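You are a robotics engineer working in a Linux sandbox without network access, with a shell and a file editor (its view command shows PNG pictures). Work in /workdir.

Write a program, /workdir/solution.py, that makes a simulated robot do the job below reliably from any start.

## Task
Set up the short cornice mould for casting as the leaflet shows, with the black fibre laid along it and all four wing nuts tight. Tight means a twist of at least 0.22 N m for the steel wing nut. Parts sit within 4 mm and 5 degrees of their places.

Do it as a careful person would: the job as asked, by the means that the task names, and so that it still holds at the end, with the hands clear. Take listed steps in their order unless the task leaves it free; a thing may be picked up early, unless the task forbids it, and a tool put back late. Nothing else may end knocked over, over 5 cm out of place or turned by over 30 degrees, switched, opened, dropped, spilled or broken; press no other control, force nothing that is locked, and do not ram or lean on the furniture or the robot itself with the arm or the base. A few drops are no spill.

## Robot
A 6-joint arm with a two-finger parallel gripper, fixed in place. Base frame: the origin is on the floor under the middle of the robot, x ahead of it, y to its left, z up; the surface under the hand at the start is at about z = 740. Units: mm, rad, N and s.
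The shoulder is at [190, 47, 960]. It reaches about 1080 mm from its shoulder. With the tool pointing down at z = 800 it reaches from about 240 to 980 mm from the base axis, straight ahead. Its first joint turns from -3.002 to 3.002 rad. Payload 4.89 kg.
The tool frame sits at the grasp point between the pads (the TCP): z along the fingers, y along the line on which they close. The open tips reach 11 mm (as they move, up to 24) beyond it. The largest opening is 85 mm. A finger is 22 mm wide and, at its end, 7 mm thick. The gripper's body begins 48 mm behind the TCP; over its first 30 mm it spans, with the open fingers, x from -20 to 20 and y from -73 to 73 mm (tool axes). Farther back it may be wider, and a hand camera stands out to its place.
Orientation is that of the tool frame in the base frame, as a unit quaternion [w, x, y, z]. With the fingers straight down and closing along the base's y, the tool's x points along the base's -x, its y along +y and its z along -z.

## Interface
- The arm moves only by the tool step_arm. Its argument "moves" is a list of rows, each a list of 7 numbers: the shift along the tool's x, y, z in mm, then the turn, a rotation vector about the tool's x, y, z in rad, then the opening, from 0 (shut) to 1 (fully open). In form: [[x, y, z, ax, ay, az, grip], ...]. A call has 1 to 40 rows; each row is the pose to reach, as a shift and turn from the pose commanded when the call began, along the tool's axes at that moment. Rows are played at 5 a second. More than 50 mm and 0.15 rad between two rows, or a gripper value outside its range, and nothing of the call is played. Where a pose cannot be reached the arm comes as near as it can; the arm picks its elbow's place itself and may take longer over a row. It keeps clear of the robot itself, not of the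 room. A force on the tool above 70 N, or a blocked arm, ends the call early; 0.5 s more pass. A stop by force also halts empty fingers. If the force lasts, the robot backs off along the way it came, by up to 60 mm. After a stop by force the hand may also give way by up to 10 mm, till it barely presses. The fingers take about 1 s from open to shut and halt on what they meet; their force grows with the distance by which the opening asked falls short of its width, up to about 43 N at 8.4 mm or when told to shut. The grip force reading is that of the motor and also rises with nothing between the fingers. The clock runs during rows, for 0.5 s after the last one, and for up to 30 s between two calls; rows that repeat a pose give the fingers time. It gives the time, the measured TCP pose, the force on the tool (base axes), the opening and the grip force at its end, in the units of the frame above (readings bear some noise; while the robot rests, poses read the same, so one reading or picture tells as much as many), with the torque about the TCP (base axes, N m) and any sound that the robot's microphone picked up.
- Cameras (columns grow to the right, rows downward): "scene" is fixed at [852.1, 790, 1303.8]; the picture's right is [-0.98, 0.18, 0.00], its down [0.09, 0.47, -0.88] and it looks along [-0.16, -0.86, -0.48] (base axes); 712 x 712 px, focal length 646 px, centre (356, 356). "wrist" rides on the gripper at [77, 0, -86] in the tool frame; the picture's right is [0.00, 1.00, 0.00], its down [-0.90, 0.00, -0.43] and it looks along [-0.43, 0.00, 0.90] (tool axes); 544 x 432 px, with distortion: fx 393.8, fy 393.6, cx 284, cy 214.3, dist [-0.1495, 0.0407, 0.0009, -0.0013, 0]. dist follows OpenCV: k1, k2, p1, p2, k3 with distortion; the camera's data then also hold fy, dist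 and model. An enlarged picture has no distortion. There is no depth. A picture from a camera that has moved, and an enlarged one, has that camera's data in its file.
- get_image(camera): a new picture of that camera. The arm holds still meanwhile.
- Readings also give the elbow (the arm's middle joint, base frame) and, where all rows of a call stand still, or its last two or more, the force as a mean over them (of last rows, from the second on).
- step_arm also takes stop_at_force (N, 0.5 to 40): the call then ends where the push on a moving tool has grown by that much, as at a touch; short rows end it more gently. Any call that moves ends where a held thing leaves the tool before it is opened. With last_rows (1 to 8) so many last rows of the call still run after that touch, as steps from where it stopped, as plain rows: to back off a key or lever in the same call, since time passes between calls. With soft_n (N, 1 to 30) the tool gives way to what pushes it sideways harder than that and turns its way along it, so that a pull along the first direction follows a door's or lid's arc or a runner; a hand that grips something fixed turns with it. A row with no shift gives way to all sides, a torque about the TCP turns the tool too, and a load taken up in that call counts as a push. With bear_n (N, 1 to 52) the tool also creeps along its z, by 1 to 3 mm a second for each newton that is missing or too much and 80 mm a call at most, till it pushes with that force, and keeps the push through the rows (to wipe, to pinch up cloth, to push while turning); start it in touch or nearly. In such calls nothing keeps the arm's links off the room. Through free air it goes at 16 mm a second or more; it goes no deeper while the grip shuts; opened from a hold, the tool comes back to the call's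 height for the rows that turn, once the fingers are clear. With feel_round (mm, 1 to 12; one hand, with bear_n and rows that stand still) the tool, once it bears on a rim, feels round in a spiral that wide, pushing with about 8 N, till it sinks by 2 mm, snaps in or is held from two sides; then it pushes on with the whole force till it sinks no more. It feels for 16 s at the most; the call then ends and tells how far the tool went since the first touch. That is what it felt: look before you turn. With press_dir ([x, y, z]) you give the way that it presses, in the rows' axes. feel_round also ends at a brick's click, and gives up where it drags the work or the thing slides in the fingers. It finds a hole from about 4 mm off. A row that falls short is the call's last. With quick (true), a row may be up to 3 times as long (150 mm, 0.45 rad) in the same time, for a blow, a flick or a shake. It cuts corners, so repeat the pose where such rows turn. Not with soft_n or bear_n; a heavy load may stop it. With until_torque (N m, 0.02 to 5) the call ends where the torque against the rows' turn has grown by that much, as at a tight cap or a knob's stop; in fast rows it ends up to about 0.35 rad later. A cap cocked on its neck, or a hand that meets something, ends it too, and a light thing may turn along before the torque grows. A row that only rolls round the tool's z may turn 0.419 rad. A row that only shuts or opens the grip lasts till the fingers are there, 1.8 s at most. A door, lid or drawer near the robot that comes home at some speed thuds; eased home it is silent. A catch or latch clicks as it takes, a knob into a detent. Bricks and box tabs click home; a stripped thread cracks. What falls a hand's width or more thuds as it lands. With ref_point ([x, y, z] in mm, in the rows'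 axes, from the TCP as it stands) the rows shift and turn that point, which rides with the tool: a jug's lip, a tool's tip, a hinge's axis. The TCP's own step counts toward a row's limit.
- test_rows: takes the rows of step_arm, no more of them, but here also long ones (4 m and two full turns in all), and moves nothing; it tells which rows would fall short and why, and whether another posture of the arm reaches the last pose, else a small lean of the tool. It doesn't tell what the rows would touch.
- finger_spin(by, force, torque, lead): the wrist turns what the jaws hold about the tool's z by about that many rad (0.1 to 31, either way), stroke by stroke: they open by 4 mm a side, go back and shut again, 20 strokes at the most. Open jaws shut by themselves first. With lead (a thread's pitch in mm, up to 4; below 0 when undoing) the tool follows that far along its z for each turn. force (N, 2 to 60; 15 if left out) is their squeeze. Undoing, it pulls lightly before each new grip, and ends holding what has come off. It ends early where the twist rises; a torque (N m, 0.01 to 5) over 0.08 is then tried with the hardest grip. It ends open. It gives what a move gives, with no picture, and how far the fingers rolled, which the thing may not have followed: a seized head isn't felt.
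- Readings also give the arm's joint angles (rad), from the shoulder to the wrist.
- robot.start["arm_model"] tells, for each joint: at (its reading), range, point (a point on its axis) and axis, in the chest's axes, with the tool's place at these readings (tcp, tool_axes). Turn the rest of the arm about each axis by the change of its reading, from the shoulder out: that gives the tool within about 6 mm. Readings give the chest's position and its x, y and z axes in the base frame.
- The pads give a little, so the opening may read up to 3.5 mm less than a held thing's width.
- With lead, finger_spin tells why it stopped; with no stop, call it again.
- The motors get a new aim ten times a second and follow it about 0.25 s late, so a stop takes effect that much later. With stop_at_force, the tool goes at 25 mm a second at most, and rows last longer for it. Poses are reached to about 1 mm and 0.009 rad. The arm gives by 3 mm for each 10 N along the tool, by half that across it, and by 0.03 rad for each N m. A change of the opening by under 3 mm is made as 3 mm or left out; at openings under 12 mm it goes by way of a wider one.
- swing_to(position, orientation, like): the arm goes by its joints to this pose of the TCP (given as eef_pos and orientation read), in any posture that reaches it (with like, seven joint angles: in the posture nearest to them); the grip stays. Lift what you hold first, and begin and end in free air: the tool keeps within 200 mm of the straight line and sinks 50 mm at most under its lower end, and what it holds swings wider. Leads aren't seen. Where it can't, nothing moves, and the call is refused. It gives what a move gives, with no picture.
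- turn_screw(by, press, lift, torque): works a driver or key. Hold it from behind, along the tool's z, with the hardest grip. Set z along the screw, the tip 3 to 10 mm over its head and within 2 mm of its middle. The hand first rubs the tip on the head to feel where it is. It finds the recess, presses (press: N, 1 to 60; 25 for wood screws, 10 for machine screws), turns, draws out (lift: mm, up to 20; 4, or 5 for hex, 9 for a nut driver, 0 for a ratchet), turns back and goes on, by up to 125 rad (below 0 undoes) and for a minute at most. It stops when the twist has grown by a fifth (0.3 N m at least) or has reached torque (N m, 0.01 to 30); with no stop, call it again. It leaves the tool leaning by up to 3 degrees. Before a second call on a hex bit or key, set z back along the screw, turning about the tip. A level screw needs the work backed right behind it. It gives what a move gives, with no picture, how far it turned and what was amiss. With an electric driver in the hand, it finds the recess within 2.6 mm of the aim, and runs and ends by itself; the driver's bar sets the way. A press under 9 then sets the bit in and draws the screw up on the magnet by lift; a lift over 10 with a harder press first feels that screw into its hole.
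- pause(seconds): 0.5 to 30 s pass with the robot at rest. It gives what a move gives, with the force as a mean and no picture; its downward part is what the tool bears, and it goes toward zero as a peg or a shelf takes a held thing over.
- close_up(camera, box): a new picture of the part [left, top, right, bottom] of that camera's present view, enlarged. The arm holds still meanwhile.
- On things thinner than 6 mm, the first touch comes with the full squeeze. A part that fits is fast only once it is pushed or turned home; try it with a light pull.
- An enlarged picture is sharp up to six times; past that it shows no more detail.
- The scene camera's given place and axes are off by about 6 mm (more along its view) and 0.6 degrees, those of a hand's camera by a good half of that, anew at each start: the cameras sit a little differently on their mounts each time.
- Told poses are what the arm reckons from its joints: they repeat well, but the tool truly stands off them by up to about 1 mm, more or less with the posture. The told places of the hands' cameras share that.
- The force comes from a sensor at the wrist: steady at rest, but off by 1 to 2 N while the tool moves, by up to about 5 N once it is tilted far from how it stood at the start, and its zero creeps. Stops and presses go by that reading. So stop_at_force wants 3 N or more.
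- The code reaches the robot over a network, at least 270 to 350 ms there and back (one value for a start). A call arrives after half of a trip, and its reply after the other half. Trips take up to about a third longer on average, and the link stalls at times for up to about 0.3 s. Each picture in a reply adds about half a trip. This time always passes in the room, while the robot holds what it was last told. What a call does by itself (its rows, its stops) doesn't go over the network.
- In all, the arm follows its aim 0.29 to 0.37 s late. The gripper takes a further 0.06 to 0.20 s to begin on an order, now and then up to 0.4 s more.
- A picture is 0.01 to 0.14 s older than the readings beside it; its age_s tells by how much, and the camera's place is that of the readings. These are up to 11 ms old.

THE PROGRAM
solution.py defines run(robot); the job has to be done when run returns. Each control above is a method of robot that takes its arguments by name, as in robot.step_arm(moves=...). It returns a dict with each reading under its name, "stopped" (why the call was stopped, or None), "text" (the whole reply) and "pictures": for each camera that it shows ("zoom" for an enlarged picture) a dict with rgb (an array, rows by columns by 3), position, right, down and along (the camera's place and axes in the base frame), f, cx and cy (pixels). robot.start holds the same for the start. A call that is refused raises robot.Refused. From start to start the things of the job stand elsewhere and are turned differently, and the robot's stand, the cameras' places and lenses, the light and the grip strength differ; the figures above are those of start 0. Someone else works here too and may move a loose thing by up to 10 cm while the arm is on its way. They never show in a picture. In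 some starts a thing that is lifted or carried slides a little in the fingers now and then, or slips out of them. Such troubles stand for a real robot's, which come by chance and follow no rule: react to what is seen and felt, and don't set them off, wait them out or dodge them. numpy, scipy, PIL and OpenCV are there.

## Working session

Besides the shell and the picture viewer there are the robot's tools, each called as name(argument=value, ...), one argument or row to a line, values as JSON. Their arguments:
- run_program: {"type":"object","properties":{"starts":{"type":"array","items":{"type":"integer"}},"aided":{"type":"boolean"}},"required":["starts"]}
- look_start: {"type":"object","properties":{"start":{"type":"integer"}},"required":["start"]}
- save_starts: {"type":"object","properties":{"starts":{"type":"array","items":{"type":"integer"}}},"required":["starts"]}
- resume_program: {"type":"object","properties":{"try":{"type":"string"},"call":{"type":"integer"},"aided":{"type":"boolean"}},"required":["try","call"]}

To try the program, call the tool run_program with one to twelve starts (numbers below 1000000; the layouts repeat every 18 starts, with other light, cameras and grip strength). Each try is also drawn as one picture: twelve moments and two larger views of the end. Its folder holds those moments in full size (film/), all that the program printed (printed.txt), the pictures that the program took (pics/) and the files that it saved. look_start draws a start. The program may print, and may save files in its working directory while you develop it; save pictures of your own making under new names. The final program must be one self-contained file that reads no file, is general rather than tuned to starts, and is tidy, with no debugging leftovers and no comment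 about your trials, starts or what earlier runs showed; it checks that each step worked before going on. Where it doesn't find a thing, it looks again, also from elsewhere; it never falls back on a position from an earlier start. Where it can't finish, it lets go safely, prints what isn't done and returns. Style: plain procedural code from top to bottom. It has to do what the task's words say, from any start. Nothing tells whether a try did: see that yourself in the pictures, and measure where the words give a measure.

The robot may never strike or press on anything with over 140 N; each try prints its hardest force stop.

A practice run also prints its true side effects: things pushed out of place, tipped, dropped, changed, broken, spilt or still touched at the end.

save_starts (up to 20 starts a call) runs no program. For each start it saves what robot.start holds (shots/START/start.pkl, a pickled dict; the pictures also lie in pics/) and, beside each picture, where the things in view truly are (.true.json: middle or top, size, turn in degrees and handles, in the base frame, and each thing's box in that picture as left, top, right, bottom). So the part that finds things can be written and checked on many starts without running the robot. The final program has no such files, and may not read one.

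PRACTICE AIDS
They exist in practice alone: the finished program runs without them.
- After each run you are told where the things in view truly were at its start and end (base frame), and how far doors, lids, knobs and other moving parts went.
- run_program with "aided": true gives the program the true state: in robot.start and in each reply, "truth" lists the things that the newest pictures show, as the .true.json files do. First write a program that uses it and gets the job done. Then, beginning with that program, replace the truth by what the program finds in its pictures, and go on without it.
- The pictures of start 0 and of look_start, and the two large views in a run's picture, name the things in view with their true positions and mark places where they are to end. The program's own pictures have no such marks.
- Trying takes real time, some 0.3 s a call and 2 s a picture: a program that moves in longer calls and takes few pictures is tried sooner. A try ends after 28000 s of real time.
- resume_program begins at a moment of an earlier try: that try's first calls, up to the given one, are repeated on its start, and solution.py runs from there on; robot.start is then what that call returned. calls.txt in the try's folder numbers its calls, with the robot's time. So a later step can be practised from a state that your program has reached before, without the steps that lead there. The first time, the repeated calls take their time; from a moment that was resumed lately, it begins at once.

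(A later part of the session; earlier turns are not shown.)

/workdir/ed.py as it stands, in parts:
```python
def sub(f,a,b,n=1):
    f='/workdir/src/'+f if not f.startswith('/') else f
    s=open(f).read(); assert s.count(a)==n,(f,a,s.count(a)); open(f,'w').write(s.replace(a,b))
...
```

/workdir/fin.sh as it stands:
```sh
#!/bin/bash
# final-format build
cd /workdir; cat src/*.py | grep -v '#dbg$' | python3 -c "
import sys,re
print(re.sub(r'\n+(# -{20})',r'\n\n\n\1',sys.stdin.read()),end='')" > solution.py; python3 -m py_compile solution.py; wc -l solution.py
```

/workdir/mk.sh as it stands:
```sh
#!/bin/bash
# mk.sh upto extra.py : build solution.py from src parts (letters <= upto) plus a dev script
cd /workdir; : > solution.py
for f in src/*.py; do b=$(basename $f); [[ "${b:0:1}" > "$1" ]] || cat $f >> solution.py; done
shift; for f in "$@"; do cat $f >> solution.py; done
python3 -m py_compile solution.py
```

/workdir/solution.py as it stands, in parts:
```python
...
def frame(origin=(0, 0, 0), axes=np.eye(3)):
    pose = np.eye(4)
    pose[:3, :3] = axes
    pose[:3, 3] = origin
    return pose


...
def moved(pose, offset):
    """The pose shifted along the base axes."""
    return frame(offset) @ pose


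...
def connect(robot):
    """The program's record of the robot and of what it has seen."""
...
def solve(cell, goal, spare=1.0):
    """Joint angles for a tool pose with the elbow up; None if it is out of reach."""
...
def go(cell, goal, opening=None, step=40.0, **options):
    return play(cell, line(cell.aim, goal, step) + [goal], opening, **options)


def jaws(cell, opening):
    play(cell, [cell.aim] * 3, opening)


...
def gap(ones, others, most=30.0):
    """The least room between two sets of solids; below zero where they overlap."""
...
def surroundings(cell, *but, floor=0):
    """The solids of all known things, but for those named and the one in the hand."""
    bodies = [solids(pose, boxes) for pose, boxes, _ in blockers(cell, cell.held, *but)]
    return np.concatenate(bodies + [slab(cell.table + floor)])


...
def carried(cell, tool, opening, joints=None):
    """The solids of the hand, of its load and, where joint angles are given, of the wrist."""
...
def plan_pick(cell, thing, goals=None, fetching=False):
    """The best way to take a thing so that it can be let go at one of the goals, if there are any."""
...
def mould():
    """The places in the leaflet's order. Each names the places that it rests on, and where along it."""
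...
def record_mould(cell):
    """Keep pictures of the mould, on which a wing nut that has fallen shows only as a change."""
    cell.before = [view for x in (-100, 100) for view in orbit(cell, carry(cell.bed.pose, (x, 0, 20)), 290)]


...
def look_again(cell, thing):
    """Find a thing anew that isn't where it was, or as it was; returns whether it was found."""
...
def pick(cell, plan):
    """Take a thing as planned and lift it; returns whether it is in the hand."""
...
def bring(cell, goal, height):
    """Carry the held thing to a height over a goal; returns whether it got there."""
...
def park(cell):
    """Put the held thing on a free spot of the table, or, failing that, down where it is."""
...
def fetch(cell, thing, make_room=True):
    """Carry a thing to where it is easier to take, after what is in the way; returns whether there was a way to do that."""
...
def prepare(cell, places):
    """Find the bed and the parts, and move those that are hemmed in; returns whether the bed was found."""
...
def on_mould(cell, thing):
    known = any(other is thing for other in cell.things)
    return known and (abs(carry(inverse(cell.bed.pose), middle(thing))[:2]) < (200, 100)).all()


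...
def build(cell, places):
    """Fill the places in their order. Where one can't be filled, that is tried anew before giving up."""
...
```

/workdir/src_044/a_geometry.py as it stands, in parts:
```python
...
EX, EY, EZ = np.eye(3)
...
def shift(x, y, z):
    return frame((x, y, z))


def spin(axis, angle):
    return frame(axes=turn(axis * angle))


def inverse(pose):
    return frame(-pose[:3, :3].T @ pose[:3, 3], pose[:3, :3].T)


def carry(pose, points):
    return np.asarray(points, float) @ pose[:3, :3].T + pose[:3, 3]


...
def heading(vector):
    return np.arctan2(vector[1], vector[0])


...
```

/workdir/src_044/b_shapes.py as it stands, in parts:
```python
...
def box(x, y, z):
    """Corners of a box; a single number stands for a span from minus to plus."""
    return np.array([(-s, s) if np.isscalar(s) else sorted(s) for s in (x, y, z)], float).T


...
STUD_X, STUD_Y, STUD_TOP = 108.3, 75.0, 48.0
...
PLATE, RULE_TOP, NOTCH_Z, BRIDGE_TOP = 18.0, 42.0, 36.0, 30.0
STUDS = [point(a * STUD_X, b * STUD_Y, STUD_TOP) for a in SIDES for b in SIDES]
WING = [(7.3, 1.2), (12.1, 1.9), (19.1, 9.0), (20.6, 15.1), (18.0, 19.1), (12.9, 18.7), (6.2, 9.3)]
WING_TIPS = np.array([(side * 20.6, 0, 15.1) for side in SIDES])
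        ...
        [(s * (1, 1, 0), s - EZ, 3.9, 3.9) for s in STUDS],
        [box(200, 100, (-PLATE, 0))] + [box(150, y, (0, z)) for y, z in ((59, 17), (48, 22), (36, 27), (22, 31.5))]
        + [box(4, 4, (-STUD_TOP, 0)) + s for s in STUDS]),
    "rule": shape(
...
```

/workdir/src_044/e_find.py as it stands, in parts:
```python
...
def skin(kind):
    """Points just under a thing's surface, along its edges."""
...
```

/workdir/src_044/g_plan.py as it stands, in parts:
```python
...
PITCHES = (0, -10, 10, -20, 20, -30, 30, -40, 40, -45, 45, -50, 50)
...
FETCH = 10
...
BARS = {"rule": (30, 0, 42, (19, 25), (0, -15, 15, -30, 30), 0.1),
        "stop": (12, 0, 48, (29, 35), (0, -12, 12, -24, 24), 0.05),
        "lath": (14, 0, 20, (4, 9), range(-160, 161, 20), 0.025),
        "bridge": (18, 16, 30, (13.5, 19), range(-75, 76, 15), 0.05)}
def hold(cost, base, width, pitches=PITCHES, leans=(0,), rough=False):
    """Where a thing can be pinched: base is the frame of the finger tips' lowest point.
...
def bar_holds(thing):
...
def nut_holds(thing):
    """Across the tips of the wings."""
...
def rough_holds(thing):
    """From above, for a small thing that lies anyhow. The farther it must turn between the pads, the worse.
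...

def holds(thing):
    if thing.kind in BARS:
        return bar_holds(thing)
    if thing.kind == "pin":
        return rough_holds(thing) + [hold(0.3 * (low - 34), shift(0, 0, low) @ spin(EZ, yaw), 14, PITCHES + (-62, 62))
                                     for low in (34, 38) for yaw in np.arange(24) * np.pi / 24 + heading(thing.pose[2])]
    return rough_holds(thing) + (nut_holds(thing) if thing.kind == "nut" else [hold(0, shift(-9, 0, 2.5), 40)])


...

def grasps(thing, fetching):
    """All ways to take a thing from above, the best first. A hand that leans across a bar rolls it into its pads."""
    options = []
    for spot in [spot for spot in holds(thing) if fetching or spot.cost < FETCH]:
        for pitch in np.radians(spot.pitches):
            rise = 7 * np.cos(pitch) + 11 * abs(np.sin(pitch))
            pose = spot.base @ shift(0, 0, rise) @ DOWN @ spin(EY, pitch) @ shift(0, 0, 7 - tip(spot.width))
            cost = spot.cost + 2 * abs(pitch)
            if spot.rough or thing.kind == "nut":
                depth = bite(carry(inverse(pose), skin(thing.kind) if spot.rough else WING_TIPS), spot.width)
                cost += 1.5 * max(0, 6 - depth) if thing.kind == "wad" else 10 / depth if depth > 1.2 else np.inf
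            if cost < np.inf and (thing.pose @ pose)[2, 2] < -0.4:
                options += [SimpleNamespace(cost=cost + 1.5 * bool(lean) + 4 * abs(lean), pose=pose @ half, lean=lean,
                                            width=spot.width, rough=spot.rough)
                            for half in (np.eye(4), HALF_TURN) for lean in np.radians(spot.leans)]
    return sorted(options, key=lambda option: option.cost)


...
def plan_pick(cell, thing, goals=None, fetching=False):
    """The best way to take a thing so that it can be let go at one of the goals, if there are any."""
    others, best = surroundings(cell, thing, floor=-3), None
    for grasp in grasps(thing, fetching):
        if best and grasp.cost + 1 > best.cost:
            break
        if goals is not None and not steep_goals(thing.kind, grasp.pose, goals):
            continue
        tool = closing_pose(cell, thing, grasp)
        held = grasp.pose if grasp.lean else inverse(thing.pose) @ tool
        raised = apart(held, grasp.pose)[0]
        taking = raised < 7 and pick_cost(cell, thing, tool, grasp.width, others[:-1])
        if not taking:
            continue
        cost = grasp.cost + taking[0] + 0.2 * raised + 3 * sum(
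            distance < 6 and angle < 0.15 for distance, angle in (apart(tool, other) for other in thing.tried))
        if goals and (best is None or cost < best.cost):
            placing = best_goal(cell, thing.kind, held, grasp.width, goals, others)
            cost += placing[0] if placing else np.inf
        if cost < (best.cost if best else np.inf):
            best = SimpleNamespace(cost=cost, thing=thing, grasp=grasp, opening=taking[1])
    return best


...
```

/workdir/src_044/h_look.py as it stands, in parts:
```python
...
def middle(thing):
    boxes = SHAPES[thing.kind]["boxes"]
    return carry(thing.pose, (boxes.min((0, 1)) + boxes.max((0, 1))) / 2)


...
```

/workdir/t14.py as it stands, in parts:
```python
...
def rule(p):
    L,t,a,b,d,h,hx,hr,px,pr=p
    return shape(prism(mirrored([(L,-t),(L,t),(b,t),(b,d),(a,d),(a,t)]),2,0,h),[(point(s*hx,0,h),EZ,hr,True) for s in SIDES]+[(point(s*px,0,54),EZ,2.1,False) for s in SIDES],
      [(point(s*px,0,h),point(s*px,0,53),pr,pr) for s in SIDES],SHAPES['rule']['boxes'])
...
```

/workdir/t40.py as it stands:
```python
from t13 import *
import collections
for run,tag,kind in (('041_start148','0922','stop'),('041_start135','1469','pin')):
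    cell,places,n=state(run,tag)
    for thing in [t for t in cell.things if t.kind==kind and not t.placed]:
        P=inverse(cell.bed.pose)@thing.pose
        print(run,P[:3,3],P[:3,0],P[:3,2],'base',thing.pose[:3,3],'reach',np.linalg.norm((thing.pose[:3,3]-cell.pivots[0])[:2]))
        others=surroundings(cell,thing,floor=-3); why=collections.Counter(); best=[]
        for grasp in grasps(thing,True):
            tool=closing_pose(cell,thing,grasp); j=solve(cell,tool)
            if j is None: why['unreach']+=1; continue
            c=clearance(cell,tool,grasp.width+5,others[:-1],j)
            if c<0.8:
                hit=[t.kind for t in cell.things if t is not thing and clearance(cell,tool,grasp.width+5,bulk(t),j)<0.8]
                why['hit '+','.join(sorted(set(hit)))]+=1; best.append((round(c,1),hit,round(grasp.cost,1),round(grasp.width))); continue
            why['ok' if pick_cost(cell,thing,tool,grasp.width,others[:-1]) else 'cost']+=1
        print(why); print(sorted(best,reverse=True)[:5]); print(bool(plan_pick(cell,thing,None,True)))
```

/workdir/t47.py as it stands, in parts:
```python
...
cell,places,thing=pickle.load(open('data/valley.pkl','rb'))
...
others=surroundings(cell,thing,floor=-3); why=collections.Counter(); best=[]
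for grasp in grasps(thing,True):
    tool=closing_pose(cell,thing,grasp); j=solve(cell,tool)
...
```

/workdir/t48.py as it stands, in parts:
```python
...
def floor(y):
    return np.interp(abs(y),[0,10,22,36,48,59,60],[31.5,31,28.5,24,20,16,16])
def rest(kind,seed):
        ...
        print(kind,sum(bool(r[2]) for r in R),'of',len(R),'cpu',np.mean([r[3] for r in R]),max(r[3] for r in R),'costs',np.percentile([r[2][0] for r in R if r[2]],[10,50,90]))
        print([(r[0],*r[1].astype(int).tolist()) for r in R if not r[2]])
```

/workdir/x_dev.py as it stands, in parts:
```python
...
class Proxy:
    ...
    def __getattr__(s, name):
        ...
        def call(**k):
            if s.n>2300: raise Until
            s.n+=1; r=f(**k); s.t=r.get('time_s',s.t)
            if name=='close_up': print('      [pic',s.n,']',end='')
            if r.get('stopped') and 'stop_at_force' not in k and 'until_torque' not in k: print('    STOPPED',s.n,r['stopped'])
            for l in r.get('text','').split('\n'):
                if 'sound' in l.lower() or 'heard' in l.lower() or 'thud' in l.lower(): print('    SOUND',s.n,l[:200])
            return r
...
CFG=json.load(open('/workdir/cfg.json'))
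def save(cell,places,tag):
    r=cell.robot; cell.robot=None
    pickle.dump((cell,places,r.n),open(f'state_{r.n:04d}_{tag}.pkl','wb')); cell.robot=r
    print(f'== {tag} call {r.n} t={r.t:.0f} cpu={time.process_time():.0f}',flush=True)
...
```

```bash
cd /workdir && cat ed.py | head -20; grep -n "holds(\|grasps(" src/*.py | grep -v "^src/g_plan.py.*def "
python3 - <<'E'
from ed import *
sub('src/b_shapes.py','((59, 17), (48, 22), (36, 27), (22, 31.5))]','\n         for_core]',1) if False else None
s=open('src/b_shapes.py').read()
s=s.replace('''[box(200, 100, (-PLATE, 0))] + [box(150, y, (0, z)) for y, z in ((59, 17), (48, 22), (36, 27), (22, 31.5))]
''','''[box(200, 100, (-PLATE, 0))] + [box(150, y, (0, z)) for y, z in CORE]
''')
s=s.replace('''WING = [(7.3''','''CORE = [(59, 17.5), (49, 20.5), (42, 23.5), (34, 26.3), (22, 31.5)]
WING = [(7.3''')
open('src/b_shapes.py','w').write(s)
s=open('src/g_plan.py').read()
s=s.replace('''def holds(thing):
    if thing.kind in BARS:
        return bar_holds(thing)
    if thing.kind == "pin":
        return rough_holds(thing) + [hold(0.3 * (low - 34), shift(0, 0, low) @ spin(EZ, yaw), 14, PITCHES + (-62, 62))
                                     for low in (34, 38) for yaw in np.arange(24) * np.pi / 24 + heading(thing.pose[2])]
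    return rough_holds(thing) + (nut_holds(thing) if thing.kind == "nut" else [hold(0, shift(-9, 0, 2.5), 40)])
''','''def flank_holds(cell, thing):
    """Along the mould, for a small thing that has rolled off the core against a side rule. The pads get part of it."""
    x, y, z = carry(inverse(cell.bed.pose), middle(thing))
    if abs(x) > 190 or not 35 < abs(y) < STUD_Y - 15 or z > RULE_TOP:
        return []
    points, holds = carry(thing.pose, skin(thing.kind)), []
    edge = cell.bed.pose @ shift(x, np.sign(y) * (STUD_Y - 15), RULE_TOP) @ spin(EZ, np.sign(y) * np.pi / 2)
    for pitch in np.radians([0, 8, 16, 24]):
        for aside in (12.3, 14, 16.5):
            for depth in np.arange(-9, 8) + RULE_TOP - z:
                level = edge @ spin(EY, pitch) @ shift(-aside, 0, -depth)
                local = carry(inverse(level), points)
                caught = local[(abs(local[:, 0]) < 11.8) & (local[:, 2] > -0.8)]
                if len(caught) and np.ptp(caught[:, 1]) > 6:
                    low, high = caught[:, 1].min() - 0.8, caught[:, 1].max() + 0.8
                    base = level @ shift(0, (low + high) / 2, 0)
                    holds.append(hold(FETCH + 6, inverse(thing.pose) @ base, high - low, (0,), rough=True))
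    return holds


def holds(cell, thing):
    if thing.kind in BARS:
        return bar_holds(thing)
    rough = rough_holds(thing) + flank_holds(cell, thing)
    if thing.kind == "pin":
        return rough + [hold(0.3 * (low - 34), shift(0, 0, low) @ spin(EZ, yaw), 14, PITCHES + (-62, 62))
                        for low in (34, 38) for yaw in np.arange(24) * np.pi / 24 + heading(thing.pose[2])]
    return rough + (nut_holds(thing) if thing.kind == "nut" else [hold(0, shift(-9, 0, 2.5), 40)])
''')
s=s.replace('def grasps(thing, fetching):','def grasps(cell, thing, fetching):').replace('for spot in holds(thing) if','for spot in holds(cell, thing) if').replace('in grasps(thing, fetching):','in grasps(cell, thing, fetching):')
open('src/g_plan.py','w').write(s)
s=open('t48.py').read()
s=s.replace("[0,10,22,36,48,59,60],[31.5,31,28.5,24,20,16,16]","[0,10,20,27,36,46,49,52,60],[30.5,30.4,29.2,27.5,25.1,22,20.3,17.8,17.8]").replace("print([(r[0],*r[1].astype(int).tolist()) for r in R if not r[2]])","print([(r[0],*r[1].astype(int).tolist()) for r in R if not r[2]][:14]); print([r[2][1] for r in R if r[2]])")
open('t48.py','w').write(s)
E
sed -i 's/grasps(thing,True)/grasps(cell,thing,True)/' t47.py t40.py; python3 t47.py | tail -3; OMP_NUM_THREADS=1 timeout 550 python3 t48.py nut,pin 80
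```

```text
def sub(f,a,b,n=1):
    f='/workdir/src/'+f if not f.startswith('/') else f
    s=open(f).read(); assert s.count(a)==n,(f,a,s.count(a)); open(f,'w').write(s.replace(a,b))
def func(f,name,text):
    "replace a top-level function"
    import re
    f='/workdir/src/'+f; s=open(f).read(); i=s.index(f'def {name}(')
    m=re.search(r'\n\n\n(?=\S)|\n\n(?=#)',s[i:]); j=i+m.start() if m else len(s.rstrip('\n'))
    open(f,'w').write(s[:i]+text.strip('\n')+s[j:])
src/g_plan.py:89:        return bar_holds(thing)
src/g_plan.py:91:        return rough_holds(thing) + [hold(0.3 * (low - 34), shift(0, 0, low) @ spin(EZ, yaw), 14, PITCHES + (-62, 62))
src/g_plan.py:93:    return rough_holds(thing) + (nut_holds(thing) if thing.kind == "nut" else [hold(0, shift(-9, 0, 2.5), 40)])
src/g_plan.py:106:    for spot in [spot for spot in holds(thing) if fetching or spot.cost < FETCH]:
src/g_plan.py:204:    for grasp in grasps(thing, fetching):
Counter({'hit bed,nut,rule': 313, 'hit bed,rule': 160, 'unreach': 105, 'hit rule': 102, 'hit nut': 55, 'hit nut,rule': 54, 'hit bed': 4, 'cost': 4, 'ok': 1})
[(np.float64(0.3), ['rule'], np.float64(22.9), 32), (np.float64(0.3), ['nut'], np.float64(22.1), 10), (np.float64(-0.1), ['rule'], np.float64(24.7), 17), (np.float64(-0.1), ['rule'], np.float64(24.7), 17), (np.float64(-0.2), ['nut'], np.float64(20.8), 15)]
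True True
nut 78 of 80 cpu 0.75875 1.5 costs [10.24 22.9  28.02]
[(12, 121, 54, 28), (76, 133, 54, 28)]
[10, 41, 40, 11, 40, 40, 40, 40, 10, 40, 10, 41, 40, 37, 40, 37, 40, 37, 40, 40, 40, 10, 37, 41, 10, 10, 37, 41, 18, 37, 40, 37, 37, 40, 37, 37, 40, 32, 37, 40, 10, 40, 11, 23, 40, 37, 41, 40, 41, 41, 40, 41, 40, 37, 40, 40, 40, 37, 40, 41, 41, 40, 37, 40, 22, 37, 10, 40, 40, 10, 37, 41, 37, 37, 40, 37, 40, 37]
pin 57 of 70 cpu 0.9714285714285716 1.5 costs [17.92 23.4  24.5 ]
[(5, 78, 54, 24), (7, 109, 54, 39), (10, -72, 53, 24), (12, 115, 54, 24), (14, -38, -54, 39), (17, -84, 54, 24), (18, 60, 54, 39), (25, -131, 53, 24), (28, 106, 54, 24), (56, -125, -54, 24), (63, 133, -41, 29), (68, 86, -54, 24), (72, -130, 53, 24)]
[14, 15, 14, 13, 17, 17, 17, 19, 17, 14, 13, 17, 14, 13, 14, 14, 14, 14, 13, 13, 17, 18, 17, 14, 17, 13, 13, 17, 14, 17, 17, 14, 17, 14, 17, 14, 17, 17, 18, 13, 14, 17, 14, 17, 14, 17, 17, 13, 17, 17, 13, 15, 14, 17, 13, 17, 14]
```

```bash
cd /workdir && cat > x_valley.py <<'E'

def run(robot):
    cell, places = connect(robot), mould()
    prepare(cell, places)
    build(cell, places[:2])
    record_mould(cell)
    rng = np.random.default_rng(int(abs(sum(robot.start['eef_pos']))*10)+CFG.get('seed',0)); res=[]
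    for trial, kind in enumerate(CFG['kinds']):
        loose=[t for t in cell.things if t.kind==kind and not on_mould(cell,t)]
        for _ in range(4):
            plans=[p for p in (plan_pick(cell,t) for t in loose if any(t is o for o in cell.things)) if p]
            if not plans or pick(cell,min(plans,key=lambda p:p.cost+3*rng.random())): break
        thing=cell.held
        if not thing: continue
        for _ in range(200):
            goal=cell.bed.pose@shift(rng.uniform(-130,130),rng.choice([-1,1])*rng.uniform(34,50),rng.uniform(55,75))@spin(EZ,rng.uniform(0,6.3))@frame(axes=thing.pose[:3,:3])
            tool=goal@cell.grasp; j=solve(cell,tool)
            if j is not None and gap(carried(cell,tool,cell.width+25,j),surroundings(cell))>8 and solve(cell,moved(tool,60*EZ)) is not None: break
        if not bring(cell,goal,30):
            if cell.held: park(cell)
            continue
        go(cell,tool); jaws(cell,cell.width+22); cell.held=None; thing.pose=moved(goal,-35*EZ); thing.tried=[]
        print('TRIAL',trial,kind,(inverse(cell.bed.pose)@goal)[:3,3])
        found=look_again(cell,thing); where=carry(inverse(cell.bed.pose),middle(thing)).round().astype(int).tolist(); save(cell,places,f'trial{trial}')
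        n=0; why=''
        while found and n<5 and on_mould(cell,thing):
            n+=1
            if not fetch(cell,thing): why='noplan'; break
        known=any(thing is o for o in cell.things)
        r='unfound' if not found else 'lost' if not known else why or ('stuck' if on_mould(cell,thing) else 'ok')
        print('RESULT',trial,kind,where,n,r); res.append(f'{kind[0]}{abs(where[1])}:{n}{r}')
    print(' '.join(res))
E
echo '{"kinds":["nut","nut","nut","nut","nut","pin","pin","pin"]}' > cfg.json; ./mk.sh z x_valley.py x_dev.py; sed -i 's/if s.n>2300/if s.n>2300/' solution.py
```

```text
(no output)
```

run_program(
  starts=[2,3,5,7,11,16],
)

```text
start 2: the program ran to its end; ended at 1319 s after 600 calls; force stops 0; side effects: none; picture: runs/048_start2/film.png
truly, at the start (base frame, mm): green side rule middle [570.0, -85.0, 767.0], turned 49.0 degrees; red end stop middle [854.0, 186.0, 764.0], turned -44.0 degrees; pine lath middle [522.0, -382.0, 750.0], turned -42.0 degrees; blue bridge middle [925.0, -245.0, 755.0], turned 149.0 degrees; green side rule middle [632.0, -138.0, 767.0], turned -133.0 degrees; red end stop middle [814.0, 35.0, 764.0], turned 6.0 degrees; pine lath middle [479.0, -414.0, 750.0], turned -48.0 degrees; blue bridge middle [1079.0, -60.0, 755.0], turned 120.0 degrees; fibre wad middle [890.0, 125.0, 749.0], turned 18.0 degrees; fibre wad middle [1025.0, 91.0, 749.0], turned -157.0 degrees; fibre wad middle [973.0, 4.0, 749.0], turned -8.0 degrees; brass pin middle [299.0, -340.0, 763.0], turned -143.0 degrees; brass pin middle [696.0, -574.0, 763.0], turned 178.0 degrees; brass pin middle [455.0, -447.0, 763.0], turned 19.0 degrees; brass pin middle [474.0, -612.0, 763.0], turned -85.0 degrees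; steel wing nut middle [396.0, -428.0, 748.0], turned 169.0 degrees
truly, at the end (base frame, mm): green side rule middle [682.0, -187.0, 785.0], turned 45.0 degrees; red end stop middle [854.0, 186.0, 764.0], turned -44.0 degrees; pine lath middle [522.0, -382.0, 750.0], turned -42.0 degrees; blue bridge middle [925.0, -245.0, 755.0], turned 149.0 degrees; green side rule middle [789.0, -293.0, 785.0], turned -135.0 degrees; red end stop middle [814.0, 35.0, 764.0], turned 6.0 degrees; pine lath middle [479.0, -414.0, 750.0], turned -48.0 degrees; blue bridge middle [1079.0, -60.0, 755.0], turned 120.0 degrees; fibre wad middle [890.0, 125.0, 749.0], turned 18.0 degrees; fibre wad middle [1025.0, 91.0, 749.0], turned -157.0 degrees; fibre wad middle [973.0, 4.0, 749.0], turned -8.0 degrees; brass pin middle [366.0, -373.0, 747.0], turned -121.0 degrees; brass pin middle [549.0, -345.0, 765.0], turned -21.0 degrees; brass pin middle [455.0, -447.0, 763.0], turned 19.0 degrees; brass pin middle [443.0, -686.0, 746.0], turned -68.0 degrees; steel wing nut middle [396.0, -428.0, 748.0], turned 169.0 degrees
LOST pin 0.0 [ 345.9 -158.    86.2]
n51:1ok n48:1ok n55:1ok n44:1ok n47:1ok p38:1ok p59:0ok

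start 3: the program ran to its end; ended at 1796 s after 807 calls; force stops 0; side effects: none; picture: runs/048_start3/film.png
truly, at the start (base frame, mm): green side rule middle [511.0, 241.0, 767.0], turned 90.0 degrees; red end stop middle [574.0, 463.0, 764.0], turned -101.0 degrees; pine lath middle [685.0, -45.0, 750.0], turned 0.0 degrees; blue bridge middle [824.0, 455.0, 755.0], turned -81.0 degrees; green side rule middle [569.0, 213.0, 767.0], turned -90.0 degrees; red end stop middle [562.0, 536.0, 764.0], turned 73.0 degrees; pine lath middle [779.0, -98.0, 750.0], turned 5.0 degrees; blue bridge middle [763.0, 502.0, 755.0], turned -90.0 degrees; fibre wad middle [605.0, 685.0, 749.0], turned -141.0 degrees; fibre wad middle [811.0, 606.0, 749.0], turned 53.0 degrees; fibre wad middle [712.0, 617.0, 749.0], turned 62.0 degrees; brass pin middle [556.0, -128.0, 763.0], turned 0.0 degrees; brass pin middle [708.0, -235.0, 763.0], turned 179.0 degrees; brass pin middle [900.0, 185.0, 763.0], turned 81.0 degrees; brass pin middle [668.0, -314.0, 763.0], turned -130.0 degrees; steel wing nut middle [619.0, -201.0, 748.0], turned -121.0 degrees
truly, at the end (base frame, mm): green side rule middle [665.0, 199.0, 785.0], turned 90.0 degrees; red end stop middle [574.0, 463.0, 764.0], turned -101.0 degrees; pine lath middle [685.0, -45.0, 750.0], turned 0.0 degrees; blue bridge middle [824.0, 455.0, 755.0], turned -81.0 degrees; green side rule middle [815.0, 200.0, 785.0], turned -90.0 degrees; red end stop middle [562.0, 536.0, 764.0], turned 73.0 degrees; pine lath middle [779.0, -98.0, 750.0], turned 5.0 degrees; blue bridge middle [763.0, 502.0, 755.0], turned -90.0 degrees; fibre wad middle [605.0, 685.0, 749.0], turned -141.0 degrees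; fibre wad middle [811.0, 606.0, 749.0], turned 53.0 degrees; fibre wad middle [712.0, 617.0, 749.0], turned 62.0 degrees; brass pin middle [540.0, 194.0, 746.0], turned 173.0 degrees; brass pin middle [708.0, -235.0, 763.0], turned 179.0 degrees; brass pin middle [527.0, 317.0, 746.0], turned 172.0 degrees; brass pin middle [608.0, -364.0, 746.0], turned 94.0 degrees; steel wing nut middle [570.0, -239.0, 749.0], turned -120.0 degrees

n53:3ok n53:1ok n52:1ok n52:1ok n56:1ok p53:1ok p56:1ok p52:1ok

start 5: the program ran to its end; ended at 1775 s after 799 calls; force stops 0; side effects: none; picture: runs/048_start5/film.png
truly, at the start (base frame, mm): green side rule middle [400.0, 480.0, 767.0], turned 136.0 degrees; red end stop middle [536.0, 867.0, 764.0], turned -120.0 degrees; pine lath middle [699.0, 417.0, 750.0], turned 49.0 degrees; blue bridge middle [398.0, 822.0, 755.0], turned -45.0 degrees; green side rule middle [471.0, 492.0, 767.0], turned -48.0 degrees; red end stop middle [293.0, 716.0, 764.0], turned -173.0 degrees; pine lath middle [728.0, 382.0, 750.0], turned 45.0 degrees; blue bridge middle [399.0, 903.0, 755.0], turned -42.0 degrees; fibre wad middle [177.0, 779.0, 749.0], turned -2.0 degrees; fibre wad middle [106.0, 892.0, 749.0], turned -118.0 degrees; fibre wad middle [289.0, 922.0, 749.0], turned 2.0 degrees; brass pin middle [545.0, 333.0, 763.0], turned -38.0 degrees; brass pin middle [755.0, 298.0, 763.0], turned 170.0 degrees; brass pin middle [787.0, 259.0, 763.0], turned 35.0 degrees; brass pin middle [721.0, 624.0, 763.0], turned -171.0 degrees; steel wing nut middle [756.0, 242.0, 748.0], turned -42.0 degrees
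truly, at the end (base frame, mm): green side rule middle [611.0, 682.0, 785.0], turned -45.0 degrees; red end stop middle [536.0, 867.0, 764.0], turned -120.0 degrees; pine lath middle [699.0, 417.0, 750.0], turned 49.0 degrees; blue bridge middle [398.0, 822.0, 755.0], turned -45.0 degrees; green side rule middle [505.0, 576.0, 785.0], turned 135.0 degrees; red end stop middle [293.0, 716.0, 764.0], turned -173.0 degrees; pine lath middle [728.0, 382.0, 750.0], turned 45.0 degrees; blue bridge middle [399.0, 903.0, 755.0], turned -42.0 degrees; fibre wad middle [177.0, 779.0, 749.0], turned -2.0 degrees; fibre wad middle [106.0, 892.0, 749.0], turned -118.0 degrees; fibre wad middle [289.0, 922.0, 749.0], turned 2.0 degrees; brass pin middle [545.0, 333.0, 763.0], turned -38.0 degrees; brass pin middle [355.0, 536.0, 746.0], turned 44.0 degrees; brass pin middle [787.0, 259.0, 763.0], turned 35.0 degrees; brass pin middle [212.0, 680.0, 763.0], turned 75.0 degrees; steel wing nut middle [438.0, 452.0, 747.0], turned -55.0 degrees
LOST nut 0.0 [493.7  63.9  72.9]
n48:1ok n52:1ok n38:1ok n52:1ok n40:1ok p38:1ok p57:1ok p57:1ok

start 7: the program ran to its end; ended at 1404 s after 632 calls; force stops 0; side effects: none; picture: runs/048_start7/film.png
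truly, at the start (base frame, mm): green side rule middle [589.0, -93.0, 767.0], turned 44.0 degrees; red end stop middle [799.0, 14.0, 764.0], turned -132.0 degrees; pine lath middle [505.0, -367.0, 750.0], turned -49.0 degrees; blue bridge middle [998.0, -154.0, 755.0], turned -139.0 degrees; green side rule middle [621.0, -147.0, 767.0], turned -135.0 degrees; red end stop middle [863.0, 98.0, 764.0], turned 117.0 degrees; pine lath middle [488.0, -410.0, 750.0], turned -45.0 degrees; blue bridge middle [1089.0, -86.0, 755.0], turned 15.0 degrees; fibre wad middle [829.0, 192.0, 749.0], turned 145.0 degrees; fibre wad middle [1030.0, 136.0, 749.0], turned -12.0 degrees; fibre wad middle [983.0, -17.0, 749.0], turned -131.0 degrees; brass pin middle [300.0, -467.0, 763.0], turned 66.0 degrees; brass pin middle [706.0, -549.0, 763.0], turned -176.0 degrees; brass pin middle [575.0, -598.0, 763.0], turned 4.0 degrees; brass pin middle [407.0, -434.0, 763.0], turned 51.0 degrees; steel wing nut middle [318.0, -412.0, 748.0], turned -45.0 degrees
truly, at the end (base frame, mm): green side rule middle [788.0, -294.0, 785.0], turned -135.0 degrees; red end stop middle [799.0, 14.0, 764.0], turned -132.0 degrees; pine lath middle [505.0, -367.0, 750.0], turned -49.0 degrees; blue bridge middle [1000.0, -153.0, 755.0], turned -140.0 degrees; green side rule middle [682.0, -187.0, 785.0], turned 45.0 degrees; red end stop middle [863.0, 98.0, 764.0], turned 117.0 degrees; pine lath middle [488.0, -410.0, 750.0], turned -45.0 degrees; blue bridge middle [1089.0, -86.0, 755.0], turned 15.0 degrees; fibre wad middle [829.0, 192.0, 749.0], turned 145.0 degrees; fibre wad middle [983.0, -17.0, 749.0], turned -131.0 degrees; brass pin middle [571.0, -135.0, 747.0], turned 137.0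 degrees; brass pin middle [282.0, -570.0, 746.0], turned -126.0 degrees; brass pin middle [407.0, -434.0, 763.0], turned 51.0 degrees; steel wing nut middle [644.0, -36.0, 749.0], turned -121.0 degrees; steel wing nut middle [383.0, -629.0, 749.0], turned 38.0 degrees; steel wing nut middle [212.0, -461.0, 748.0], turned -141.0 degrees

n53:1ok n53:1ok n53:1ok n52:1ok n53:1ok p54:0ok p39:1ok p55:1ok

start 11: the program ran to its end; ended at 1545 s after 711 calls; force stops 0; side effects: none; picture: runs/048_start11/film.png
truly, at the start (base frame, mm): green side rule middle [335.0, 453.0, 767.0], turned 136.0 degrees; red end stop middle [189.0, 657.0, 764.0], turned -80.0 degrees; pine lath middle [670.0, 407.0, 750.0], turned 44.0 degrees; blue bridge middle [409.0, 833.0, 755.0], turned 122.0 degrees; green side rule middle [408.0, 461.0, 767.0], turned -46.0 degrees; red end stop middle [173.0, 882.0, 764.0], turned -153.0 degrees; pine lath middle [681.0, 351.0, 750.0], turned 43.0 degrees; blue bridge middle [363.0, 877.0, 755.0], turned -41.0 degrees; fibre wad middle [134.0, 752.0, 749.0], turned 160.0 degrees; fibre wad middle [25.0, 823.0, 749.0], turned 150.0 degrees; fibre wad middle [285.0, 966.0, 749.0], turned 165.0 degrees; brass pin middle [728.0, 549.0, 763.0], turned -172.0 degrees; brass pin middle [722.0, 603.0, 763.0], turned 55.0 degrees; brass pin middle [634.0, 226.0, 763.0], turned 60.0 degrees; brass pin middle [707.0, 320.0, 763.0], turned -112.0 degrees; steel wing nut middle [696.0, 244.0, 748.0], turned -94.0 degrees
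truly, at the end (base frame, mm): green side rule middle [577.0, 647.0, 785.0], turned -45.0 degrees; red end stop middle [189.0, 657.0, 764.0], turned -80.0 degrees; pine lath middle [670.0, 407.0, 750.0], turned 44.0 degrees; blue bridge middle [409.0, 833.0, 755.0], turned 122.0 degrees; green side rule middle [471.0, 540.0, 785.0], turned 135.0 degrees; red end stop middle [173.0, 882.0, 764.0], turned -153.0 degrees; pine lath middle [681.0, 351.0, 750.0], turned 43.0 degrees; blue bridge middle [363.0, 877.0, 755.0], turned -41.0 degrees; fibre wad middle [134.0, 752.0, 749.0], turned 160.0 degrees; fibre wad middle [25.0, 823.0, 749.0], turned 150.0 degrees; fibre wad middle [769.0, 106.0, 749.0], turned 0.0 degrees; brass pin middle [728.0, 549.0, 763.0], turned -172.0 degrees; brass pin middle [292.0, 528.0, 746.0], turned -121.0 degrees; brass pin middle [638.0, 178.0, 746.0], turned 40.0 degrees; brass pin middle [708.0, 210.0, 746.0], turned 41.0 degrees; steel wing nut middle [375.0, 445.0, 749.0], turned 120.0 degrees

n53:1ok n53:1ok n40:1ok n52:1ok n52:1ok p38:1ok p39:1ok p54:1ok

start 16: the program ran to its end; ended at 1495 s after 684 calls; force stops 0; side effects: none; picture: runs/048_start16/film.png
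truly, at the start (base frame, mm): green side rule middle [476.0, 110.0, 767.0], turned 90.0 degrees; red end stop middle [466.0, 476.0, 764.0], turned 162.0 degrees; pine lath middle [635.0, -95.0, 750.0], turned 0.0 degrees; blue bridge middle [736.0, 416.0, 755.0], turned 77.0 degrees; green side rule middle [541.0, 149.0, 767.0], turned -87.0 degrees; red end stop middle [767.0, 637.0, 764.0], turned -74.0 degrees; pine lath middle [835.0, -112.0, 750.0], turned -89.0 degrees; blue bridge middle [539.0, 368.0, 755.0], turned 93.0 degrees; fibre wad middle [556.0, 674.0, 749.0], turned -30.0 degrees; fibre wad middle [781.0, 548.0, 749.0], turned 139.0 degrees; fibre wad middle [669.0, 522.0, 749.0], turned -172.0 degrees; brass pin middle [567.0, -205.0, 763.0], turned 38.0 degrees; brass pin middle [475.0, -311.0, 763.0], turned 168.0 degrees; brass pin middle [702.0, -136.0, 763.0], turned -149.0 degrees; brass pin middle [539.0, -154.0, 763.0], turned -67.0 degrees; steel wing nut middle [651.0, -165.0, 748.0], turned -77.0 degrees
truly, at the end (base frame, mm): green side rule middle [765.0, 149.0, 785.0], turned -90.0 degrees; red end stop middle [466.0, 476.0, 764.0], turned 162.0 degrees; pine lath middle [635.0, -95.0, 750.0], turned 0.0 degrees; blue bridge middle [736.0, 416.0, 755.0], turned 77.0 degrees; green side rule middle [615.0, 150.0, 785.0], turned 90.0 degrees; red end stop middle [767.0, 637.0, 764.0], turned -74.0 degrees; pine lath middle [835.0, -112.0, 750.0], turned -89.0 degrees; blue bridge middle [539.0, 368.0, 755.0], turned 93.0 degrees; fibre wad middle [556.0, 674.0, 749.0], turned -30.0 degrees; fibre wad middle [781.0, 548.0, 749.0], turned 139.0 degrees; fibre wad middle [669.0, 522.0, 749.0], turned -172.0 degrees; brass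 pin middle [515.0, -224.0, 746.0], turned -88.0 degrees; brass pin middle [524.0, -317.0, 746.0], turned -98.0 degrees; brass pin middle [702.0, -136.0, 763.0], turned -149.0 degrees; brass pin middle [562.0, 471.0, 746.0], turned 178.0 degrees; steel wing nut middle [651.0, -165.0, 748.0], turned -77.0 degrees

n53:1ok n51:1ok n47:1ok n41:1ok n52:1ok p52:1ok p37:1ok p54:1ok
```

```bash
cd /workdir; grep -h "STOPPED\|REACH\|STUCK" runs/048_*/log.txt | cut -c1-160 | head; echo; grep -l STOPPED runs/0{33,35,40,42,45}_*/log.txt; grep -h STOPPED runs/0{33,35,40,42,45}_*/log.txt | cut -c1-200; python3 - <<'E'
L=[l.split() for l in open('runs/044_start170/calls.txt')]
s=''.join('c' if l[3]=='close_up' else 's' for l in L)
for i in range(0,len(s),100): print(i+1,L[i][1],s[i:i+100])
E
```

```text
    STOPPED 85 stopped in row 3: it sank and bears again, or is held from two sides; the commanded pose is now the measured one
    STOPPED 556 stopped in row 6: the held thing left the tool; the commanded pose is now the measured one
    STOPPED 62 stopped in row 3: it sank and bears again, or is held from two sides; the commanded pose is now the measured one
    STOPPED 85 stopped in row 3: it sank and bears again, or is held from two sides; the commanded pose is now the measured one
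    STOPPED 55 stopped in row 4: the held thing left the tool; the commanded pose is now the measured one
    STOPPED 89 stopped in row 3: it sank and bears again, or is held from two sides; the commanded pose is now the measured one

runs/033_start72/log.txt
runs/033_start73/log.txt
runs/033_start74/log.txt
runs/033_start75/log.txt
runs/033_start76/log.txt
runs/033_start79/log.txt
runs/033_start81/log.txt
runs/033_start85/log.txt
runs/033_start86/log.txt
runs/033_start87/log.txt
runs/033_start88/log.txt
runs/035_start100/log.txt
runs/035_start103/log.txt
runs/035_start108/log.txt
runs/035_start117/log.txt
runs/035_start90/log.txt
runs/035_start91/log.txt
runs/035_start98/log.txt
runs/035_start99/log.txt
runs/040_start120/log.txt
runs/040_start121/log.txt
runs/040_start122/log.txt
runs/040_start124/log.txt
runs/040_start125/log.txt
runs/040_start126/log.txt
runs/040_start127/log.txt
runs/040_start128/log.txt
runs/040_start131/log.txt
runs/042_start150/log.txt
runs/042_start151/log.txt
runs/042_start152/log.txt
runs/042_start153/log.txt
runs/042_start155/log.txt
runs/042_start156/log.txt
runs/042_start162/log.txt
runs/042_start180/log.txt
runs/045_start173/log.txt
    STOPPED 52 stopped in row 1: the held thing left the tool; the commanded pose is now the measured one
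    STOPPED 97 stopped in row 5: the held thing left the tool; the commanded pose is now the measured one
    STOPPED 226 stopped in row 4: the held thing left the tool; the commanded pose is now the measured one
    STOPPED 357 stopped in row 4: the held thing left the tool; the commanded pose is now the measured one
    STOPPED 914 stopped in row 4: the held thing left the tool; the commanded pose is now the measured one
    STOPPED 63 stopped in row 3: it sank and bears again, or is held from two sides; the commanded pose is now the measured one
    STOPPED 796 stopped in row 3: it sank and bears again, or is held from two sides; the commanded pose is now the measured one
    STOPPED 363 stopped in row 12: the held thing left the tool; the commanded pose is now the measured one
    STOPPED 913 stopped in row 4: the held thing left the tool; the commanded pose is now the measured one
    STOPPED 976 stopped in row 4: the held thing left the tool; the commanded pose is now the measured one
    STOPPED 767 stopped in row 3: it sank and bears again, or is held from two sides; the commanded pose is now the measured one
    STOPPED 564 stopped in row 3: it sank and bears again, or is held from two sides; the commanded pose is now the measured one
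    STOPPED 864 stopped in row 5: the held thing left the tool; the commanded pose is now the measured one
    STOPPED 925 stopped in row 7: the held thing left the tool; the commanded pose is now the measured one
    STOPPED 1024 stopped in row 4: the held thing left the tool; the commanded pose is now the measured one
    STOPPED 56 stopped in row 4: the held thing left the tool; the commanded pose is now the measured one
    STOPPED 188 stopped in row 32: the force on the tool passed its limit at 80 N (the readings are from after the stop); the commanded pose is now the measured one
    STOPPED 255 stopped in row 5: the held thing left the tool; the commanded pose is now the measured one
    STOPPED 791 stopped in row 4: the held thing left the tool; the commanded pose is now the measured one
    STOPPED 1084 stopped in row 3: it sank and bears again, or is held from two sides; the commanded pose is now the measured one
    STOPPED 1381 stopped in row 4: the held thing left the tool; the commanded pose is now the measured one
    STOPPED 1565 stopped in row 4: the held thing left the tool; the commanded pose is now the measured one
    STOPPED 1641 stopped in row 4: the held thing left the tool; the commanded pose is now the measured one
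    STOPPED 94 stopped in row 4: the held thing left the tool; the commanded pose is now the measured one
    STOPPED 621 stopped in row 3: it sank and bears again, or is held from two sides; the commanded pose is now the measured one
    STOPPED 320 stopped in row 7: the held thing left the tool; the commanded pose is now the measured one
    STOPPED 771 stopped in row 23: the held thing left the tool; the commanded pose is now the measured one
    STOPPED 741 stopped in row 3: it sank and bears again, or is held from two sides; the commanded pose is now the measured one
    STOPPED 564 stopped in row 3: it sank and bears again, or is held from two sides; the commanded pose is now the measured one
    STOPPED 816 stopped in row 3: it sank and bears again, or is held from two sides; the commanded pose is now the measured one
    STOPPED 155 stopped in row 16: the held thing left the tool; the commanded pose is now the measured one
    STOPPED 58 stopped in row 19: the held thing left the tool; the commanded pose is now the measured one
    STOPPED 122 stopped in row 3: it sank and bears again, or is held from two sides; the commanded pose is now the measured one
    STOPPED 588 stopped in row 3: it sank and bears again, or is held from two sides; the commanded pose is now the measured one
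    STOPPED 596 stopped in row 3: it sank and bears again, or is held from two sides; the commanded pose is now the measured one
    STOPPED 755 stopped in row 3: it sank and bears again, or is held from two sides; the commanded pose is now the measured one
    STOPPED 781 stopped in row 3: it sank and bears again, or is held from two sides; the commanded pose is now the measured one
    STOPPED 85 stopped in row 3: it sank and bears again, or is held from two sides; the commanded pose is now the measured one
    STOPPED 577 stopped in row 3: it sank and bears again, or is held from two sides; the commanded pose is now the measured one
    STOPPED 803 stopped in row 3: it sank and bears again, or is held from two sides; the commanded pose is now the measured one
    STOPPED 57 stopped in row 19: the held thing left the tool; the commanded pose is now the measured one
    STOPPED 299 stopped in row 4: the held thing left the tool; the commanded pose is now the measured one
    STOPPED 681 stopped in row 3: it sank and bears again, or is held from two sides; the commanded pose is now the measured one
    STOPPED 75 stopped in row 1: the held thing left the tool; the commanded pose is now the measured one
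    STOPPED 686 stopped in row 4: the held thing left the tool; the commanded pose is now the measured one
    STOPPED 931 stopped in row 3: it sank and bears again, or is held from two sides; the commanded pose is now the measured one
    STOPPED 63 stopped in row 3: it sank and bears again, or is held from two sides; the commanded pose is now the measured one
    STOPPED 436 stopped in row 5: the held thing left the tool; the commanded pose is now the measured one
    STOPPED 569 stopped in row 3: it sank and bears again, or is held from two sides; the commanded pose is now the measured one
    STOPPED 699 stopped in row 4: the held thing left the tool; the commanded pose is now the measured one
    STOPPED 810 stopped in row 3: it sank and bears again, or is held from two sides; the commanded pose is now the measured one
    STOPPED 803 stopped in row 3: it sank and bears again, or is held from two sides; the commanded pose is now the measured one
    STOPPED 813 stopped in row 3: it sank and bears again, or is held from two sides; the commanded pose is now the measured one
    STOPPED 727 stopped in row 4: the held thing left the tool; the commanded pose is now the measured one
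    STOPPED 62 stopped in row 3: it sank and bears again, or is held from two sides; the commanded pose is now the measured one
    STOPPED 82 stopped in row 3: it sank and bears again, or is held from two sides; the commanded pose is now the measured one
    STOPPED 85 stopped in row 3: it sank and bears again, or is held from two sides; the commanded pose is now the measured one
    STOPPED 596 stopped in row 3: it sank and bears again, or is held from two sides; the commanded pose is now the measured one
    STOPPED 108 stopped in row 3: it sank and bears again, or is held from two sides; the commanded pose is now the measured one
    STOPPED 371 stopped in row 5: the held thing left the tool; the commanded pose is now the measured one
    STOPPED 571 stopped in row 3: it sank and bears again, or is held from two sides; the commanded pose is now the measured one
    STOPPED 902 stopped in row 3: it sank and bears again, or is held from two sides; the commanded pose is now the measured one
    STOPPED 61 stopped in row 3: it sank and bears again, or is held from two sides; the commanded pose is now the measured one
    STOPPED 658 stopped in row 3: it sank and bears again, or is held from two sides; the commanded pose is now the measured one
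    STOPPED 268 stopped in row 11: the held thing left the tool; the commanded pose is now the measured one
    STOPPED 668 stopped in row 3: it sank and bears again, or is held from two sides; the commanded pose is now the measured one
    STOPPED 719 stopped in row 3: it sank and bears again, or is held from two sides; the commanded pose is now the measured one
    STOPPED 745 stopped in row 3: it sank and bears again, or is held from two sides; the commanded pose is now the measured one
    STOPPED 58 stopped in row 4: the held thing left the tool; the commanded pose is now the measured one
    STOPPED 110 stopped in row 6: the held thing left the tool; the commanded pose is now the measured one
    STOPPED 112 stopped in row 3: the held thing left the tool; the commanded pose is now the measured one
    STOPPED 132 stopped in row 4: the held thing left the tool; the commanded pose is now the measured one
    STOPPED 739 stopped in row 3: it sank and bears again, or is held from two sides; the commanded pose is now the measured one
    STOPPED 815 stopped in row 3: it sank and bears again, or is held from two sides; the commanded pose is now the measured one
    STOPPED 58 stopped in row 28: the held thing left the tool; the commanded pose is now the measured one
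    STOPPED 83 stopped in row 3: it sank and bears again, or is held from two sides; the commanded pose is now the measured one
    STOPPED 108 stopped in row 3: it sank and bears again, or is held from two sides; the commanded pose is now the measured one
    STOPPED 131 stopped in row 6: the held thing left the tool; the commanded pose is now the measured one
    STOPPED 869 stopped in row 4: the held thing left the tool; the commanded pose is now the measured one
1 5.0 scsccsccsccsccsccsccsccsccscscscscscscscscscscsccssssssssscscscscscscsccssscsssscscscscscscsccsssscs
101 222.4 scsscscssssccsssssssssscscscscscscsccsssssssscscscscscscsccssscsscsscscsssscsssssscscscssscscscsssss
201 450.7 cscscssscscscscscscscscsccssscsscscscssssccsssscsscscscsssssssssssssssssssssssssssssssssssssssssssss
301 652.7 sssssssssssssssssssssssssscsccsssscsscscscssssccsssssscsscscscssssssssssssssssssssssssssssssssssssss
401 848.9 sssssssssssssssssssssssssssssssscsccsssssscsscscscssssccsssscsscscscssssssssssssssssssssssssssssssss
501 1043.6 sssssssssssssssssssssssssssssssssssssssscsccssssscsscscscssssccssscsscscscssssssssssssssssssssssssss
601 1241.9 sssssssssssssssssssssssssssssssssssssssssssssssssscsccsssssssscscscsssssscscsccssssscscscssscscsccss
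701 1432.5 sssscsscsscscsssssscscsccssssscsscscscsssssscscsccsssscsscscscsssssscscscssssssscsscscsssscscscscscs
801 1612.1 cscscscscssssscscscsssssscssssscscscsssssscscscsssssssscscscsssscscsccsssssssscscscssscscsccssssscsc
901 1796.1 scsssssscscscsccsssssscsscscscsssscscscsccssscsscscscsssssscscscsccssscsscscscsssssscscscsccssscsscs
1001 1985.3 cscsssscssscsccsccsccsccsccscs
```

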